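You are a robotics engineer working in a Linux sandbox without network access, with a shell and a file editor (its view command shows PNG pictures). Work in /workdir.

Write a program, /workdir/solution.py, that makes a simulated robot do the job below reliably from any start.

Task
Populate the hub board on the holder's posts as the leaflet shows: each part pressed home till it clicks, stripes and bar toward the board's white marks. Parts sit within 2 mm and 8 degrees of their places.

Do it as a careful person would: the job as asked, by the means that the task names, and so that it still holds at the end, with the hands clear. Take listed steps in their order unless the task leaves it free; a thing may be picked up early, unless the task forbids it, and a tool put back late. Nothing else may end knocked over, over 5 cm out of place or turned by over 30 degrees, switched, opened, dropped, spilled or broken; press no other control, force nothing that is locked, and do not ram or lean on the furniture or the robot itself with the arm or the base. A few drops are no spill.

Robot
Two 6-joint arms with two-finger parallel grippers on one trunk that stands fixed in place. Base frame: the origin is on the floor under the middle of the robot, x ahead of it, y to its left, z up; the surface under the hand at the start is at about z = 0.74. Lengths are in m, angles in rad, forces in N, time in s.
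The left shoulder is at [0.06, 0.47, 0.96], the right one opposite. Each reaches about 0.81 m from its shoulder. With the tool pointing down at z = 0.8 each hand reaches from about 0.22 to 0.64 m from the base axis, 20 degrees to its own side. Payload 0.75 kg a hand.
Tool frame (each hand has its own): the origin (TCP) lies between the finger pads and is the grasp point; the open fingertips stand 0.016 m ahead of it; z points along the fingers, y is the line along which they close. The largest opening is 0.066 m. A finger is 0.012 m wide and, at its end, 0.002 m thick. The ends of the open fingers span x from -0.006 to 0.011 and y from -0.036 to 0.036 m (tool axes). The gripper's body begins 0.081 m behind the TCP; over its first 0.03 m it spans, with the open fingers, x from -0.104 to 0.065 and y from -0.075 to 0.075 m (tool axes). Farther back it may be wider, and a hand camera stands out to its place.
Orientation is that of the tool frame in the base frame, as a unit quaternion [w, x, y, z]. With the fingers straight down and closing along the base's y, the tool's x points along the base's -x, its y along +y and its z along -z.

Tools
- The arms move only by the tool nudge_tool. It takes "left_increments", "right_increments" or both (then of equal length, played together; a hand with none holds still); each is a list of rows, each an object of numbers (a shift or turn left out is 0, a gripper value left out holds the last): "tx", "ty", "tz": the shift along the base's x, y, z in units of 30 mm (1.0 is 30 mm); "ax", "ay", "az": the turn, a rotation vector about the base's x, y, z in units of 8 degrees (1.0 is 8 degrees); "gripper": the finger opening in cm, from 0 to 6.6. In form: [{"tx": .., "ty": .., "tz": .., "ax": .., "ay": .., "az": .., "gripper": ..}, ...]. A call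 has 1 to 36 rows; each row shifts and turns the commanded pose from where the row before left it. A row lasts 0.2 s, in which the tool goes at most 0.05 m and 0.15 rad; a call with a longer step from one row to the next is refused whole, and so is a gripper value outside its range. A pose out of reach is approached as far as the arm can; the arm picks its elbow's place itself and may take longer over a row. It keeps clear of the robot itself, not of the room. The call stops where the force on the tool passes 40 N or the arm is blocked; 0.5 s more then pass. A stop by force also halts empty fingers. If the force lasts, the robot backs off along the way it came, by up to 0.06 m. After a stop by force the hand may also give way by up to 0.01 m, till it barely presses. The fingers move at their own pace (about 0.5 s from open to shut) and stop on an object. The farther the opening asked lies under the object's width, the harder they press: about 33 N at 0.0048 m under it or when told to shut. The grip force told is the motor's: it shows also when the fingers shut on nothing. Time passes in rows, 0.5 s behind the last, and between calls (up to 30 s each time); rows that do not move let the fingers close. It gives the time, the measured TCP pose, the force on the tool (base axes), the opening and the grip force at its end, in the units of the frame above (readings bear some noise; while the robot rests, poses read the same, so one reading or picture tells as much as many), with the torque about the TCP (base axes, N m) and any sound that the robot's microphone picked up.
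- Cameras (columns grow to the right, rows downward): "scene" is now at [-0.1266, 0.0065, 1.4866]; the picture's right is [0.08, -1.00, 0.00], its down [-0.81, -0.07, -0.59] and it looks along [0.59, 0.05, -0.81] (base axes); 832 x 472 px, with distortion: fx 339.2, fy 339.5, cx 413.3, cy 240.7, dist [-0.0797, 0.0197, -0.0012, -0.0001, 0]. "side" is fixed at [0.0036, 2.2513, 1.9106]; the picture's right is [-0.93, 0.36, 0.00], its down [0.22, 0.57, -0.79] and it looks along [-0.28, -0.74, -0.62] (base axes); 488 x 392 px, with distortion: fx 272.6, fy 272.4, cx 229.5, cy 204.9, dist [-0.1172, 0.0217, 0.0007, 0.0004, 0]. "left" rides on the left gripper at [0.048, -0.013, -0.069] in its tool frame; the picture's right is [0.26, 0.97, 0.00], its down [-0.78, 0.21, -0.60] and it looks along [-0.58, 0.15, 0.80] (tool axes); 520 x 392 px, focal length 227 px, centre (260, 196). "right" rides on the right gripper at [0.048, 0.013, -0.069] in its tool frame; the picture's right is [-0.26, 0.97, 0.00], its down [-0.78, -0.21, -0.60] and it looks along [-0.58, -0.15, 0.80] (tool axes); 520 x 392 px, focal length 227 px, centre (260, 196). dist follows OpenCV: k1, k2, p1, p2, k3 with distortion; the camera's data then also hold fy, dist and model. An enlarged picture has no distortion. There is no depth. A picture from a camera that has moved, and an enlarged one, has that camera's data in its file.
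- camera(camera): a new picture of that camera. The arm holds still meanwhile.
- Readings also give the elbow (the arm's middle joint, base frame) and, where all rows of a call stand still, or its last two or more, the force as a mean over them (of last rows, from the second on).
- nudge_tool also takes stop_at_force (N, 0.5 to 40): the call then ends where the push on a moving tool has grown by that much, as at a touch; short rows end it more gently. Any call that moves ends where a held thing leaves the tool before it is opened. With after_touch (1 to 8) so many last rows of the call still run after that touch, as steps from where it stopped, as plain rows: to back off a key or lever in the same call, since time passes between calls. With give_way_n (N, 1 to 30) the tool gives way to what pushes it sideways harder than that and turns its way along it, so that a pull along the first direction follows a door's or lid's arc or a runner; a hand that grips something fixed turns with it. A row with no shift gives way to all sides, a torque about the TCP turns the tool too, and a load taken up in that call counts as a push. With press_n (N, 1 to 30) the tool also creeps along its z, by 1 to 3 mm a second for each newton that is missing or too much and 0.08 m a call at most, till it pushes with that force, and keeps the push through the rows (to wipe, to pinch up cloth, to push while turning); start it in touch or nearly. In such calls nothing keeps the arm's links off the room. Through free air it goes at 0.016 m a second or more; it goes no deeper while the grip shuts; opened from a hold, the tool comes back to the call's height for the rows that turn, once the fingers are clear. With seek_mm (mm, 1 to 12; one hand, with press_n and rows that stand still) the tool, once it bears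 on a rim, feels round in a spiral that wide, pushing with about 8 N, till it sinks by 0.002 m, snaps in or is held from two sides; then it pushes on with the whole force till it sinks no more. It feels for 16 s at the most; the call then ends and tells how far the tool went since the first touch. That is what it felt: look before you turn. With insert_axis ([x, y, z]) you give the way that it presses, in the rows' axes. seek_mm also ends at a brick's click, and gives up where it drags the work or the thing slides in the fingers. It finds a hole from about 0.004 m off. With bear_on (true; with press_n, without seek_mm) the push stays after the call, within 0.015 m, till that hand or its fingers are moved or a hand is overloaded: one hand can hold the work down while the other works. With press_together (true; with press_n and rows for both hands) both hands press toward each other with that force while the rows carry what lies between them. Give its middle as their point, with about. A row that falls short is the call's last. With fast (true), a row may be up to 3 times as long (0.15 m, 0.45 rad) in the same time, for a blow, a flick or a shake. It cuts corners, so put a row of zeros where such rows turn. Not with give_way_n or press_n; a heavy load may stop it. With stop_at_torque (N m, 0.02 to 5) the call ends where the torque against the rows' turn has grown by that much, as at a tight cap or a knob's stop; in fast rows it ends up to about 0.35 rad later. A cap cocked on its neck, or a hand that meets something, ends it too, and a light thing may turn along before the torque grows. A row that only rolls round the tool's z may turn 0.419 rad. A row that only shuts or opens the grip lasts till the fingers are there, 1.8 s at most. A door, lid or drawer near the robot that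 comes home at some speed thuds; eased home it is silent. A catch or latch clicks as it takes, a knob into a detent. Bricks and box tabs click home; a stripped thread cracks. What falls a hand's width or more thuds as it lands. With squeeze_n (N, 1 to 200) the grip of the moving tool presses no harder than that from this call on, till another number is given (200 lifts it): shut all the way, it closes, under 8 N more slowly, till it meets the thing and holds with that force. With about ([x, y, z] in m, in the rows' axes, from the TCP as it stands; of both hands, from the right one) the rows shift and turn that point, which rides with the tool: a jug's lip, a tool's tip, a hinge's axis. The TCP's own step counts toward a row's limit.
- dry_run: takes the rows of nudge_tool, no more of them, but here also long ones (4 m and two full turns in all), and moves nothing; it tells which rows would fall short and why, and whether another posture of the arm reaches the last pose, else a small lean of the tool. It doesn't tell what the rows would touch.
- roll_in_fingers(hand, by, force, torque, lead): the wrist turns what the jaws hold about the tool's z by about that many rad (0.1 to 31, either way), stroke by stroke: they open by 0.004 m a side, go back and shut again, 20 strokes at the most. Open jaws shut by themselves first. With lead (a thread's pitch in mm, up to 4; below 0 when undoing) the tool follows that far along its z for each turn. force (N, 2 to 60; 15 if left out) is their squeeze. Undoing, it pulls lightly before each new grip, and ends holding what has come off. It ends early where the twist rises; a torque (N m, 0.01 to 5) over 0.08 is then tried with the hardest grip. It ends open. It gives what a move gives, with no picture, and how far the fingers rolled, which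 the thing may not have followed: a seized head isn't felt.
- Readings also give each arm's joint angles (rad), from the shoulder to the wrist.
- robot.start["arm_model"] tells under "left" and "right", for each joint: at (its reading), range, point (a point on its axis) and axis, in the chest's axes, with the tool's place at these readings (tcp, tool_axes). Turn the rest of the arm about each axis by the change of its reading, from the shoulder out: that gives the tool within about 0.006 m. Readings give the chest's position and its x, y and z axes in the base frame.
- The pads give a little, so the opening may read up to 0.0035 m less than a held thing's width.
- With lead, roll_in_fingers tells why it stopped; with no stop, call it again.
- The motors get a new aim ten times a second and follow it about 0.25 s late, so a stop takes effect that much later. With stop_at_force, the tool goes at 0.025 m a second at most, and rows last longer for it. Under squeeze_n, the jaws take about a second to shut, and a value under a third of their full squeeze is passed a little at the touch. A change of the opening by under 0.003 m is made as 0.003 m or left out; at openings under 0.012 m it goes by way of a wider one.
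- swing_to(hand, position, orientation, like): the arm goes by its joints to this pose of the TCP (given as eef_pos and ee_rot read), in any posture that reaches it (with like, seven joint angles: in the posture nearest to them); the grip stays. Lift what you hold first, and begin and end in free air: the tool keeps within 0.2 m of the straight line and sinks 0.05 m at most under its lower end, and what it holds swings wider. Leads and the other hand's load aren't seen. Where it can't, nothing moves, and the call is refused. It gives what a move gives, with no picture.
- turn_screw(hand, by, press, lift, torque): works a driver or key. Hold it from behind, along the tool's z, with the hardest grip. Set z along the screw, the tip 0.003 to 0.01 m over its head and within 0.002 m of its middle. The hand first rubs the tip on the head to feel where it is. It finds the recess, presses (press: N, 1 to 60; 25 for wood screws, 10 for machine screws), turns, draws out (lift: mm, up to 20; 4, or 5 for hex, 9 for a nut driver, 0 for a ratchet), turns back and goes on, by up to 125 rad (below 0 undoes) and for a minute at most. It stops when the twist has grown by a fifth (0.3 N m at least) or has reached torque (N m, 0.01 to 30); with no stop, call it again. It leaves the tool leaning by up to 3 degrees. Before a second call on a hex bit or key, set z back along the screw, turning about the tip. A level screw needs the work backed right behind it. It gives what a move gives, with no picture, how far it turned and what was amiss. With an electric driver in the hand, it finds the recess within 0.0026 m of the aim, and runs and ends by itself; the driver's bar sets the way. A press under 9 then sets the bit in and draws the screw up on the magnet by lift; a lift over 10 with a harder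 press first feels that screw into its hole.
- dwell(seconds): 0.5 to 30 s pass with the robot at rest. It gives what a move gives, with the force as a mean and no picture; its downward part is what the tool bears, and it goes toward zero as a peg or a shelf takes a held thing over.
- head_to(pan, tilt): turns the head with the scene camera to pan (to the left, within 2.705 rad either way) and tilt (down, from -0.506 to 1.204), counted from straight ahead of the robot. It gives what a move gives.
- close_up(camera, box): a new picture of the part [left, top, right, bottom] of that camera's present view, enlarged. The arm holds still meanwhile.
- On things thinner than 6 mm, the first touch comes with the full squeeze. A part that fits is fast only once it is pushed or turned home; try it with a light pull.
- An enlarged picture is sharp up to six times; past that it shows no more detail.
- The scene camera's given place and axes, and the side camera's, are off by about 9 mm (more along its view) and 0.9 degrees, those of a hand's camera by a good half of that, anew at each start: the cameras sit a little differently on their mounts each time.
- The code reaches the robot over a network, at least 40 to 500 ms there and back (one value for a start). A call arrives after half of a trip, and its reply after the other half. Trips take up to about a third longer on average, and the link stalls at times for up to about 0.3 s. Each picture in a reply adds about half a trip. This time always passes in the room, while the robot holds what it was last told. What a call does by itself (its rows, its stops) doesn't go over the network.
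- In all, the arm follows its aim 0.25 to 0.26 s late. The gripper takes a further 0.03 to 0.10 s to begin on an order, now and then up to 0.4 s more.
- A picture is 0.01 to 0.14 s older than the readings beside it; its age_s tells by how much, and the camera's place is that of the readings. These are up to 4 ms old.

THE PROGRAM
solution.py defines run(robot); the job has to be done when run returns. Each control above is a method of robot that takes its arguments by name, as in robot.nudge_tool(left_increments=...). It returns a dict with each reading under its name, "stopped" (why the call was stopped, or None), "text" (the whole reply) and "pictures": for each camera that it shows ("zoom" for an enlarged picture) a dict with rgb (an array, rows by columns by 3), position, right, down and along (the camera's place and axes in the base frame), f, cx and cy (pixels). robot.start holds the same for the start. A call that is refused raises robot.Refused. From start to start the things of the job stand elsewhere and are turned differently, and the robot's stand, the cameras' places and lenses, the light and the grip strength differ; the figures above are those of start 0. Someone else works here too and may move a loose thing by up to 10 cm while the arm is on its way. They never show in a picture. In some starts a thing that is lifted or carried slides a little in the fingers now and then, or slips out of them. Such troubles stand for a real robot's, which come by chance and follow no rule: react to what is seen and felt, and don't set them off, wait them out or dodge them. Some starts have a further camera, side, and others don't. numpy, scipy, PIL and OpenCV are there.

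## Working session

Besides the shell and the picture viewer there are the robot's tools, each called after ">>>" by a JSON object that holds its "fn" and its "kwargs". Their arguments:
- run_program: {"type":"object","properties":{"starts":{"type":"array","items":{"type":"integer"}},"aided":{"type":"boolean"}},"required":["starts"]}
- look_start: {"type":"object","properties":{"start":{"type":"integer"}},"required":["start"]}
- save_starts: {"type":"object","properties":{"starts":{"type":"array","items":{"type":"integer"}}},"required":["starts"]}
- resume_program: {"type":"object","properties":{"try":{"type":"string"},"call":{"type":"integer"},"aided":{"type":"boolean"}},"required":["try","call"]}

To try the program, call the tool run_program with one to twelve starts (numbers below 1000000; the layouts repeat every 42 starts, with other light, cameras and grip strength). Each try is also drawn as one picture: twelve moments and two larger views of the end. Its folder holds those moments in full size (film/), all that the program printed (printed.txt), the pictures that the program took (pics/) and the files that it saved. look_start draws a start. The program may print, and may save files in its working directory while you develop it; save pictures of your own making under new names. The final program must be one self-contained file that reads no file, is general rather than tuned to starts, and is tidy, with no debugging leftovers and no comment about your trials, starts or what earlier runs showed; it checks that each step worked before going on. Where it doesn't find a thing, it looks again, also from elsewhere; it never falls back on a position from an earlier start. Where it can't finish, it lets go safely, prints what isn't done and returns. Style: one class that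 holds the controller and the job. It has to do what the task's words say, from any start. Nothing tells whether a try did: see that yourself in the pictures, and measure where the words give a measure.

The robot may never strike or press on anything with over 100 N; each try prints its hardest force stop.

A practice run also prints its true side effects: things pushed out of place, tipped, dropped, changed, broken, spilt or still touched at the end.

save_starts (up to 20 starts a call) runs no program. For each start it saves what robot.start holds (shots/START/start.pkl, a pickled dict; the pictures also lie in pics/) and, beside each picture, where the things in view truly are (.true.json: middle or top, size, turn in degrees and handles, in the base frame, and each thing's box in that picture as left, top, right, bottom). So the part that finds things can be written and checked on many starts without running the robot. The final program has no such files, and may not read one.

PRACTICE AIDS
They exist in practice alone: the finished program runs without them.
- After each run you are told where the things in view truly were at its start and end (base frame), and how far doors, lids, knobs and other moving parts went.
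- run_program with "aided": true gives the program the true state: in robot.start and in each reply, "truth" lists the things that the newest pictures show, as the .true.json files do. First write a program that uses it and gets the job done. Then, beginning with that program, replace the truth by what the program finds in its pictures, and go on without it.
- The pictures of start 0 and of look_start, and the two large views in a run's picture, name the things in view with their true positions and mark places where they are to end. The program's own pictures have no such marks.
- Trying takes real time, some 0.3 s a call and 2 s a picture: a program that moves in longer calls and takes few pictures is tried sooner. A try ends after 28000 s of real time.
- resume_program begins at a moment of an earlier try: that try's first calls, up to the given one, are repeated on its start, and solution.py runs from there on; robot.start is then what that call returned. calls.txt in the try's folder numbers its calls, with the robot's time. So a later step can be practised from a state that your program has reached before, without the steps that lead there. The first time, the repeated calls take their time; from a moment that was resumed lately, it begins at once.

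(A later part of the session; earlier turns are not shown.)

```bash
cd /workdir; ls; ls src dev tmp | head -150
```

```text
dev
pics
runs
shots
solution.py
src
start0
tmp
dev:
__pycache__
board.py
bot.py
ctl.py
lib.py
vis.py

src:
a_geom.py
b_kit.py
c_vision.py

tmp:
__pycache__
a.png
a.py
allparts.pkl
allparts.py
boardtop.npy
cal0.pkl
cal1.py
cal10.pkl
cal13.pkl
cal2.py
cal3.py
cal4.py
dist.py
f1.pkl
f1.py
f2.pkl
f2.py
f3.py
fits.pkl
foamL.npy
foamR.npy
g.py
g2.py
g3.py
g4.py
g5.py
g6.py
g7.py
g8.py
g9.py
id.py
id2.py
m.png
m1.png
mont.py
mos.pkl
plot.py
r1.py
r2.py
r3.py
r4.py
r5.py
r5b.py
rect.py
rect2.py
rect3.py
rect4.py
sp.py
state.pkl
steps.npy
steps.py
x.npy
x2.npy
z.py
```

```bash
cd /workdir; cat src/a_geom.py
```

```text
"""Populate the hub board on the holder's posts, in the leaflet's order.

Each arm first calibrates itself on the hole patterns of the board and the foams. Parts are found
and measured by fitting edge models to enlarged pictures. A part is picked up as it lies, passed
from hand to hand until the hold suits its seat, felt into its holes while the free hand's camera
watches, and pressed till it snaps.

Lengths are in mm, angles in rad and forces in N. Poses are 4 x 4 matrices; most helpers take
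stacks of them. A part's frame has its origin under its body, z up and x along its pins.
"""
from functools import lru_cache
from itertools import product
from types import SimpleNamespace as Record

import cv2
import numpy as np
from scipy import sparse
from scipy.ndimage import map_coordinates, median_filter
from scipy.optimize import least_squares
from scipy.spatial import cKDTree
from scipy.spatial.transform import Rotation

# ---------------------------------------------------------------- poses

EX, EY, EZ = np.eye(3)
ORIGIN = np.zeros(3)


def norm(v):
    return np.linalg.norm(v, axis=-1)


def unit(v):
    return np.asarray(v) / (norm(v)[..., None] + 1e-9)


def pose(rotation=np.eye(3), place=ORIGIN):
    out = np.zeros(np.broadcast_shapes(np.shape(rotation)[:-2], np.shape(place)[:-1]) + (4, 4))
    out[..., :3, :3], out[..., :3, 3], out[..., 3, 3] = rotation, place, 1
    return out


def shift(place):
    return pose(place=place)


def turn(vector):
    """Rotation by a rotation vector."""
    matrix = Rotation.from_rotvec(np.reshape(vector, (-1, 3))).as_matrix()
    return pose(matrix.reshape(np.shape(vector)[:-1] + (3, 3)))


def spin(axis, angle):
    return turn(np.multiply.outer(angle, axis))


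def twist(T):
    """Rotation vector of a pose."""
    return Rotation.from_matrix(T[..., :3, :3].reshape(-1, 3, 3)).as_rotvec().reshape(T.shape[:-2] + (3,))


def inverse(T):
    R = np.swapaxes(T[..., :3, :3], -1, -2)
    return pose(R, -(R @ T[..., :3, 3:])[..., 0])


def apply(T, points):
    """A point, or a list of points, under each of the poses."""
    points = np.asarray(points)
    if points.ndim == 1:
        return T[..., :3, :3] @ points + T[..., :3, 3]
    return points @ np.swapaxes(T[..., :3, :3], -1, -2) + T[..., None, :3, 3]


def about(rotation, point):
    return shift(point) @ rotation @ shift(-np.asarray(point))


def frame(z, x, place=ORIGIN):
    """The pose with this z axis whose x axis is nearest to x."""
    z = unit(z)
    y = unit(np.cross(z, x))
    return pose(np.stack(np.broadcast_arrays(np.cross(y, z), y, z), -1), place)


def heading(T):
    return np.arctan2(T[..., 1, 0], T[..., 0, 0])


def direction(azimuth, elevation=0.):
    c = np.cos(elevation)
    return np.stack(np.broadcast_arrays(c * np.cos(azimuth), c * np.sin(azimuth), np.sin(elevation)), -1)


def grid(*axes):
    """All combinations of the axes' values, one array for each axis."""
    return [a.ravel() for a in np.meshgrid(*axes, indexing='ij')]


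# ---------------------------------------------------------------- the arms

HANDS = ('left', 'right')
OTHER = {'left': 'right', 'right': 'left'}
SIDE = {'left': 1, 'right': -1}
SHOULDER = {h: np.array([60., 470. * SIDE[h], 960.]) for h in HANDS}
SENSE = {'left': np.array([-1., 1, 1, -1, 1, -1]), 'right': np.ones(6)}
UPPER_ARM, FOREARM, WRIST_TO_TCP, ELBOW_OFFSET = 305.8, 300., 199.7, .1961
JOINT_LOW = np.array([-3., -1.75, .5, -2.95, .2, -2.95])
JOINT_HIGH = np.array([3., 1.17, 2.9, 2.95, 2.05, 2.95])
SLACK_LOW = -np.array([3, 19, 6, 3.5, 3.5, 3.5]) * 1e-3     # how far a joint trails its aim
SLACK_HIGH = np.array([3, 13, 6, 3.5, 3.5, 3.5]) * 1e-3
STIFFNESS = np.array([170., 240, 330, 70, 170, 30]) * 1e3
CAMERA = {h: frame([-.5772, .1532 * s, .8021], [.2566 * s, .9665, 0], [47.8, -12.9 * s, -69.2])
          for h, s in SIDE.items()}
FOCAL, PICTURE = 227.4, np.array([520., 392.])


def chain(hand, q):
    """Nominal pose of the tool, and the axes and origins of the joints."""
    q = q * SENSE[hand]
    base = spin(EZ, q[..., 0])
    fore = base @ spin(EY, q[..., 1] + q[..., 2])
    roll = fore @ spin(EZ, q[..., 3])
    tool = roll @ spin(EY, q[..., 4]) @ spin(EZ, q[..., 5])
    elbow = SHOULDER[hand] + UPPER_ARM * (base @ spin(EY, q[..., 1] + ELBOW_OFFSET))[..., :3, 2]
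    wrist = elbow + FOREARM * fore[..., :3, 2]
    tool[..., :3, 3] = wrist + WRIST_TO_TCP * tool[..., :3, 2]
    axes = [T[..., :3, i] for T, i in zip((base, base, base, fore, roll, tool), (2, 1, 1, 2, 1, 2))]
    origins = np.broadcast_arrays(SHOULDER[hand], SHOULDER[hand], elbow, wrist, wrist, wrist)
    return tool, np.stack(axes, -2) * SENSE[hand][:, None], np.stack(origins, -2)


def forward(hand, q):
    return chain(hand, q)[0]


def jacobian(hand, q, point=ORIGIN):
    tool, axes, origins = chain(hand, q)
    return np.hstack([np.cross(axes, apply(tool, point) - origins), axes]).T


def backward(hand, T):
    """Nominal joint angles for a pose of the tool; the arm is stretched where that is too far."""
    w = apply(T, -WRIST_TO_TCP * EZ) - SHOULDER[hand]
    d = norm(w)
    pan, dip = np.arctan2(w[..., 1], w[..., 0]), np.arctan2(norm(w[..., :2]), w[..., 2])
    upper, fore = (np.arccos(np.clip((a * a + d * d - b * b) / (2 * a * d), -1, 1))
                   for a, b in ((UPPER_ARM, FOREARM), (FOREARM, UPPER_ARM)))
    M = inverse(spin(EZ, pan) @ spin(EY, dip + fore)) @ T
    return SENSE[hand] * np.stack([
        pan, dip - upper - ELBOW_OFFSET, fore + upper + ELBOW_OFFSET, np.arctan2(M[..., 1, 2], M[..., 0, 2]),
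        np.arccos(np.clip(M[..., 2, 2], -1, 1)), np.arctan2(M[..., 2, 1], -M[..., 2, 0])], -1)


def corrections(hand, x):
    """Joint offsets, true stand of the arm and true camera mount from 18 calibration values."""
    stand = shift(x[..., 15:18]) @ about(turn(x[..., 12:15]), SHOULDER[hand])
    mount = shift(x[..., 9:12]) @ about(turn(x[..., 6:9]), CAMERA[hand][:3, 3]) @ CAMERA[hand]
    return x[..., :6], stand, mount


def camera_pose(hand, q, x):
    offsets, stand, mount = corrections(hand, x)
    return stand @ forward(hand, q + offsets) @ mount


CALIBRATION_SPREAD = np.r_[[.015] * 3, [.06] * 3, [.008] * 3, [6.] * 3, [.008] * 3, [7.] * 3]

# ---------------------------------------------------------------- the gripper's shape, in the tool's frame

TIP_LOW, TIP_HIGH, TIP_END, TIP_THICK = -.8, 9.2, 16.1, 1.75
FLARE_LOW, FLARE_HIGH, FLARE_INNER, FLARE_OUTER = .41, .21, .105, .40
TIP = np.array([(TIP_LOW + TIP_HIGH) / 2, 0, TIP_END])
BODY = ((-27, 29, -75, 75, -101, -71), (-104, -56, -22, 22, -138, -91), (-113, -27, -22, 22, -126, -91),
        (29, 65, -24, 24, -100, -66), (-45, 45, -36, 36, -215, -101))
BALLS = np.array([(4, 0, 8, 14), (2, 0, -15, 26), (0, 0, -48, 42), (50, 0, -80, 26), (-85, 0, -113, 38),
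                  (-45, 0, -110, 30), (0, 0, -135, 48), (0, 0, -195, 48)]
                 + [(0, y, -86, 33) for y in (-58, -20, 20, 58)], float)


def finger_point(side, gap, across, outward, back):
    """A point of a finger: across and outward run from 0 to 1, back counts mm from its end."""
    low, high = TIP_LOW - FLARE_LOW * back, TIP_HIGH + FLARE_HIGH * back + .11 * np.maximum(back - 20, 0)
    inner, outer = FLARE_INNER * back, TIP_THICK + FLARE_OUTER * back
    y = side * (gap / 2 + inner + outward * (outer - inner))
    return np.stack(np.broadcast_arrays(low + across * (high - low), y, TIP_END - back), -1)


def finger_solids(gap, travel=0.):
    """Both fingers as half-spaces n.p <= c, swept from gap to gap + travel."""
    solids = []
    for side in (-1, 1):
        normals = unit([(0, 0, 1), (-1, 0, FLARE_LOW), (1, 0, FLARE_HIGH + .04), (0, -side, -FLARE_INNER),
                        (0, side, FLARE_OUTER), (0, 0, -1)])
        points = [(0, 0, TIP_END), (TIP_LOW, 0, TIP_END), (TIP_HIGH, 0, TIP_END), (0, side * gap / 2, TIP_END),
                  (0, side * ((gap + travel) / 2 + TIP_THICK), TIP_END), (0, 0, -72)]
        solids.append((normals, (normals * points).sum(1)))
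    return solids


BODY_SOLIDS = [(np.kron(np.eye(3), [[-1], [1]]), np.array(box) * np.tile([-1, 1], 3)) for box in BODY]


def placed(T, solids):
    return [(normals @ T[:3, :3].T, offsets + normals @ T[:3, :3].T @ T[:3, 3]) for normals, offsets in solids]


def distance_to(solids, points):
    """A lower bound of each point's distance from the solids, below zero inside."""
    return np.min([(points @ normals.T - offsets).max(-1) for normals, offsets in solids], 0)


def finger_skin(gap, travel, backs):
    rim = [(a, o) for a in np.linspace(0, 1, 5) for o in (0, 1)] + [(0, .5), (1, .5)]
    return np.vstack([finger_point(side, gap + travel * outward, across, outward, np.array(backs, float))
                      for side in (-1, 1) for across, outward in rim])


def body_skin(step):
    points = []
    for box in np.reshape(BODY, (-1, 3, 2)):
        p = np.stack(grid(*[np.linspace(a, b, int((b - a) / step) + 2) for a, b in box]), -1)
        points.append(p[distance_to(BODY_SOLIDS, p) > -1])
    return np.vstack(points)


BODY_SKIN = body_skin(24)
OUTLINE = np.vstack([body_skin(999), finger_point(*grid((-1, 1), [66], (0, 1), [1], [0])), [TIP + 22 * EZ]])
```

```bash
cd /workdir; cat src/b_kit.py
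```

```text
# ---------------------------------------------------------------- the kit

TABLE, MAT_TOP, FOAM_TOP, HOLDER_TOP, BOARD_ON_RISERS, BOARD_ON_POSTS = 740., 750., 757.8, 758., 765.6, 768.4
SAFE_HEIGHT = 800.          # the hand's outline stays above this while it swings
MAT_SIZE, FOAM_SIZE, HOLDER_SIZE, BOARD_SIZE = (440, 300), (112, 116), (150, 140), (120, 110)
BOARD_START, HOLDER_PLACE = (-150, 75), (0, 30)
FOAM_PLACE = {'left foam': (-150, -72), 'right foam': (150, -40)}
FOAM_SEATS = {'left foam': 'fuse usb fuse host fuse small_cap usb small_cap fuse',
              'right foam': 'fuse coil usb jack chip small_cap small_cap usb fuse'}
POSTS = np.array([(u, v, 0.) for u in (-55, 55) for v in (-50, 50)])
HEADER_SIZE, HEADER_OFFSET, CHIP_SEAT = (21.4, 3., 8.5), 7.62, (0, 40)


def pair(x):
    return [(-x, 0), (x, 0)]


# size: the body; pins and fine: places of the long and the short pins; hole: radii of a long pin and its hole;
# outline: what the board prints round the seat; turns: how many ways round the part may sit.
PARTS = {name: Record(**{'round': False, 'fine': [], 'turns': 1, 'colour': None, **data}) for name, data in dict(
    chip=dict(size=(22, 19, 3.95), pins=[(2.54 * (i - 3.5), s * HEADER_OFFSET) for i in range(8) for s in (-1, 1)],
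              hole=(.25, .5), outline=(23.8, 20.8), colour='green'),
    crystal=dict(size=(10.3, 4, 13), pins=pair(2.44), hole=(.37, .65), outline=(12.6, 5.9), turns=2),
    fuse=dict(size=(8.4, 4, 8.55), pins=pair(2.54), hole=(.38, .65), outline=(9.9, 5.8), turns=2, colour='red'),
    small_cap=dict(size=(7.9, 7.9, 12), pins=pair(1.75), hole=(.35, .65), outline=(5.7,), round=True, colour='blue'),
    coil=dict(size=(12, 12, 14), pins=pair(3.75), hole=(.42, .65), outline=(6.75,), round=True, turns=2,
              colour='copper'),
    large_cap=dict(size=(12.3, 12.3, 20.2), pins=pair(2.5), hole=(.4, .65), outline=(7.95,), round=True,
                   colour='black'),
    jack=dict(size=(9.6, 10, 14.1), pins=pair(3.2) + [(0, 3.2)], hole=(.57, .9), outline=(11.5, 11.4),
              colour='black'),
    host=dict(size=(12, 10.8, 15.55), pins=pair(5.4), fine=list(product((-1.25, 1.25), (1.2, 3.4))),
              hole=(.58, .9), outline=(13.4, 12.3)),
    usb=dict(size=(14.25, 6.2, 14.5), pins=pair(6.5), fine=[(x, 2) for x in (-3.5, -1, 1, 3.5)],
             hole=(.55, .9), outline=(15.4, 7.3)),
).items()}
PIN_LENGTH, FINE_LENGTH, CHIP_PIN_LENGTH, CHIP_SPACER = 4.35, 3.5, 5., 2.35

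COLUMNS = (-42, -14, 14, 42)
STEPS = [[('chip', *CHIP_SEAT), ('crystal', 0, 16)],
         [('fuse', u, -23) for u in COLUMNS],
         [('small_cap', u, -4) for u in COLUMNS],
         [('coil', 30, 17), ('large_cap', -30, 17)],
         [('jack', 37, 41), ('host', -37, 41)],
         [('usb', u, -42) for u in COLUMNS]]
SEATS = [seat for step in STEPS for seat in step]


def pin_length(kind):
    return CHIP_PIN_LENGTH if kind == 'chip' else PIN_LENGTH


def seat_pose(seat):
    """Where a part sits when it is home, in the board's frame."""
    kind, u, v = seat
    return shift([u, v, HEADER_SIZE[2] if kind == 'chip' else 0])


def hole_pattern(seats):
    return np.array([(u + x, v + y, 0) for kind, u, v in seats for x, y in PARTS[kind].pins + PARTS[kind].fine])


HOLES = {name: hole_pattern([(kind, 40 * (i % 3 - 1), 42 * (1 - i // 3)) for i, kind in enumerate(kinds.split())])
         for name, kinds in FOAM_SEATS.items()}
HOLES['board on risers'] = HOLES['board'] = hole_pattern(SEATS[1:])

# ---------------------------------------------------------------- edge models
# An edge element is a row: place (3), tangent (3), radius if it is the limb of a rounded shape, weight.


def line(a, b, weight=1., limb=0., step=1.2):
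    a, b = np.array(a, float), np.array(b, float)
    n = max(1, round(norm(b - a) / step))
    along = (np.arange(n) + .5) / n
    return np.c_[a + along[:, None] * (b - a), np.tile([*unit(b - a), limb, weight * norm(b - a) / n], (n, 1))]


def limbs(a, b, radius, weight=1.):
    return np.vstack([line(a, b, weight, side * radius, 1.) for side in (-1, 1)])


def ring(radius, centre, weight=1., arc=(0, 2 * np.pi), step=1.2):
    length = radius * (arc[1] - arc[0])
    n = max(round(length / step), round(1.3 * (arc[1] - arc[0])))
    angle = arc[0] + (np.arange(n) + .5) * (arc[1] - arc[0]) / n
    return np.c_[centre + radius * direction(angle), direction(angle + np.pi / 2),
                 np.tile([0, weight * length / n], (n, 1))]


def rectangle(size, centre, weight=1., step=1.4):
    corners = [centre + np.array([i * size[0], j * size[1], 0]) / 2 for i, j in ((-1, -1), (1, -1), (1, 1), (-1, 1))]
    return np.vstack([line(corners[i - 1], corners[i], weight, step=step) for i in range(4)])


def box(size, foot=ORIGIN, weight=1., bevel=0.):
    corners = np.stack(grid((-1, 1), (-1, 1), (-1, 1)), -1) * (np.array(size) / 2 - bevel) + foot + size[2] / 2 * EZ
    ends = [(corners[i], corners[i | bit]) for i in range(8) for bit in (1, 2, 4) if not i & bit]
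    return np.vstack([limbs(a, b, bevel, weight) if bevel else line(a, b, weight, step=1.4) for a, b in ends])


def pin_edges(places, radius, length, weight):
    edges = np.vstack([limbs((x, y, .4 - length), (x, y, -.3), radius, weight) for x, y in places])
    edges[:, 6] *= np.clip((edges[:, 2] + length) / 2.2 + .25, 0, 1)
    return edges


def block(size, foot=ORIGIN):
    """An upright box as a solid: x, y, bottom, top, half width, half depth (0 for a cylinder)."""
    return foot[0], foot[1], foot[2], foot[2] + size[2], size[0] / 2, size[1] / 2


def edge_model(edges, solids=(), middle=ORIGIN, paint=()):
    return Record(edges=np.vstack(edges).astype(np.float32), solids=solids, middle=np.array(middle, float), paint=paint)


def sleeve(radius, angles, heights):
    """Points on a cylinder, each with its normal."""
    angle, z = grid(angles, heights)
    return np.c_[radius * direction(angle) + np.outer(z, EZ), direction(angle)]


def faces(size, foot=ORIGIN):
    """Points on a box, each with its normal."""
    a, b = grid((-.6, 0, .6), (-.6, 0, .6))
    return np.vstack([np.c_[(side * n + np.outer(a, np.roll(n, 1)) + np.outer(b, np.roll(n, 2)) + EZ) * size / 2 + foot,
                            np.tile(side * n, (len(a), 1))] for n in np.eye(3) for side in (-1, 1)])


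@lru_cache(None)
def part_model(kind):
    """Edges, solids and patches of colour (colour, weight, points with normals) of a part."""
    part = PARTS[kind]
    (width, depth, height), radius = part.size, part.size[0] / 2
    edges = [pin_edges(part.pins, part.hole[0], pin_length(kind), {'chip': .4, 'coil': 2.5}.get(kind, 1.5))]
    solids, paint, circle = [block(part.size)], [], np.arange(12) * np.pi / 6
    if part.fine:
        edges += [pin_edges(part.fine, .31, FINE_LENGTH, 1.5), rectangle(part.size, (height - 8.8) * EZ, .3)]
    if kind == 'chip':
        card, feet = (width, depth, height - CHIP_SPACER), [s * HEADER_OFFSET * EY for s in (-1, 1)]
        edges += [box(card, CHIP_SPACER * EZ)] + [box((20.3, 2.54, CHIP_SPACER), foot, .6) for foot in feet]
        solids = [block(card, CHIP_SPACER * EZ)] + [block((20.3, 2.54, CHIP_SPACER), foot) for foot in feet]
        bar = np.array([(-9.3, y, height, 0, 0, 1) for y in np.linspace(-4, 4, 9)])
        paint = [('green', 8, faces(card, CHIP_SPACER * EZ)), ('white', 25, bar), ('dim', 25, bar * [-1, 1, 1, 1, 1, 1])]
    elif kind == 'crystal':
        x = (width - depth) / 2
        for r, z, weight in ((2., height, 1), (2.35, 0, 1), (2.35, .8, .5)):
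            edges += [line((-x, s * r, z), (x, s * r, z), weight) for s in (-1, 1)]
            edges += [ring(r, (s * x, 0, z), weight, (-s * np.pi / 2, (2 - s) * np.pi / 2)) for s in (-1, 1)]
        edges += [limbs((s * x, 0, .8), (s * x, 0, height), 2.) for s in (-1, 1)]
        solids = [(0, 0, 0, height, x + .2, 2.)] + [(s * x, 0, 0, height, 2., 0) for s in (-1, 1)]
    elif kind == 'coil':
        flanges = ((0, 2.5), (height - 2.5, height))
        edges += [ring(radius, z * EZ) for z in np.ravel(flanges)] + [limbs(a * EZ, b * EZ, radius) for a, b in flanges]
        edges += [limbs(2.5 * EZ, (height - 2.5) * EZ, 5.65, .5)]
        solids = [(0, 0, a, b, radius, 0) for a, b in flanges] + [(0, 0, 0, height, 5.65, 0)]
        paint = [('copper', 20, sleeve(5.65, circle, (4, 6, 8, 10)))]
    elif part.round:
        half, low, high = .6, 2.85 if kind == 'small_cap' else 3.4, height - .52
        edges += [limbs(2.5 * EZ, (height - .3) * EZ, radius), ring(radius - .2, (height - .1) * EZ),
                  ring(radius - .25, .15 * EZ)] + [ring(radius, z * EZ, 1, (-half, half)) for z in (low, high)]
        edges += [line(radius * direction(a) + low * EZ, radius * direction(a) + high * EZ) for a in (-half, half)]
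        solids, levels = [(0, 0, .3, height - .2, radius - .2, 0)], np.linspace(low + 1, high - 1, 5)
        paint = [(part.colour, 20, sleeve(radius, circle[2:-1], levels)),
                 ('white', 15, sleeve(radius, (-.35, 0, .35), levels)),
                 ('dim', 15, sleeve(radius, np.pi + np.array([-.35, 0, .35]), levels))]
    elif kind == 'fuse':
        edges += [box(part.size, bevel=.4)]
        solids = [block((width, depth - .5, height - .5), .25 * EZ), block((width - .5, depth, height - .5), .25 * EZ),
                  block((width - .5, depth - .5, height))]
        paint = [('red', 20, faces(part.size))]
    else:
        edges += [box(part.size)]
        paint = [('black', 15, faces(part.size))] if kind == 'jack' else []
    return edge_model(edges, solids, (height - pin_length(kind)) / 2 * EZ, paint)


@lru_cache(None)
def board_model(filled=()):
    """The board's print and headers, with the parts that fill these seats standing in the way."""
    feet = [np.r_[CHIP_SEAT, 0] + s * HEADER_OFFSET * EY for s in (-1, 1)]
    edges = [box(HEADER_SIZE, foot, .7) for foot in feet] + [ring(4., post, .5) for post in POSTS]
    edges += [rectangle(BOARD_SIZE, ORIGIN, .2, 2.)]
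    for kind, u, v in SEATS:
        part, centre = PARTS[kind], np.array([u, v, 0.])
        for size in (np.array(part.outline) + margin * len(part.outline) for margin in (-.2, .2)):
            edges += [rectangle(size, centre, .4) if len(size) == 2 else ring(size[0], centre, .4, step=1.5)]
        if kind != 'chip':
            for places, r, weight in ((part.pins, part.hole[1], 1), (part.fine, .5, .3)):
                for x, y in places:
                    edges += [ring(r, centre + (x, y, 0), 2), ring(r + .6, centre + (x, y, 0), weight)]
    solids = [block(HEADER_SIZE, foot) for foot in feet]
    for seat in filled:
        x, y, low, high, a, b = block(PARTS[seat[0]].size, seat_pose(seat)[:3, 3] - .3 * EZ)
        solids.append((x, y, low, high, a, 0 if PARTS[seat[0]].round else b))
    return edge_model(edges, solids)


def finger_model(gap):
    edges, corners = [], ((0, 0), (1, 0), (1, 1), (0, 1))
    for side, i in product((-1, 1), range(4)):
        end = finger_point(side, gap, *corners[i], 0.)
        edges += [line(finger_point(side, gap, *corners[i - 1], 0.), end, 1.5, step=.9),
                  line(end, finger_point(side, gap, *corners[i], 16.), .7)]
    return edge_model(edges, middle=TIP)


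def plate_model(size):
    """The top edge of a plate, short of its rounded corners."""
    edges = rectangle(size, ORIGIN, 1., 2.)
    return edge_model([edges[(np.abs(edges[:, :2]) < np.array(size) / 2 - 9).any(1)]])
```

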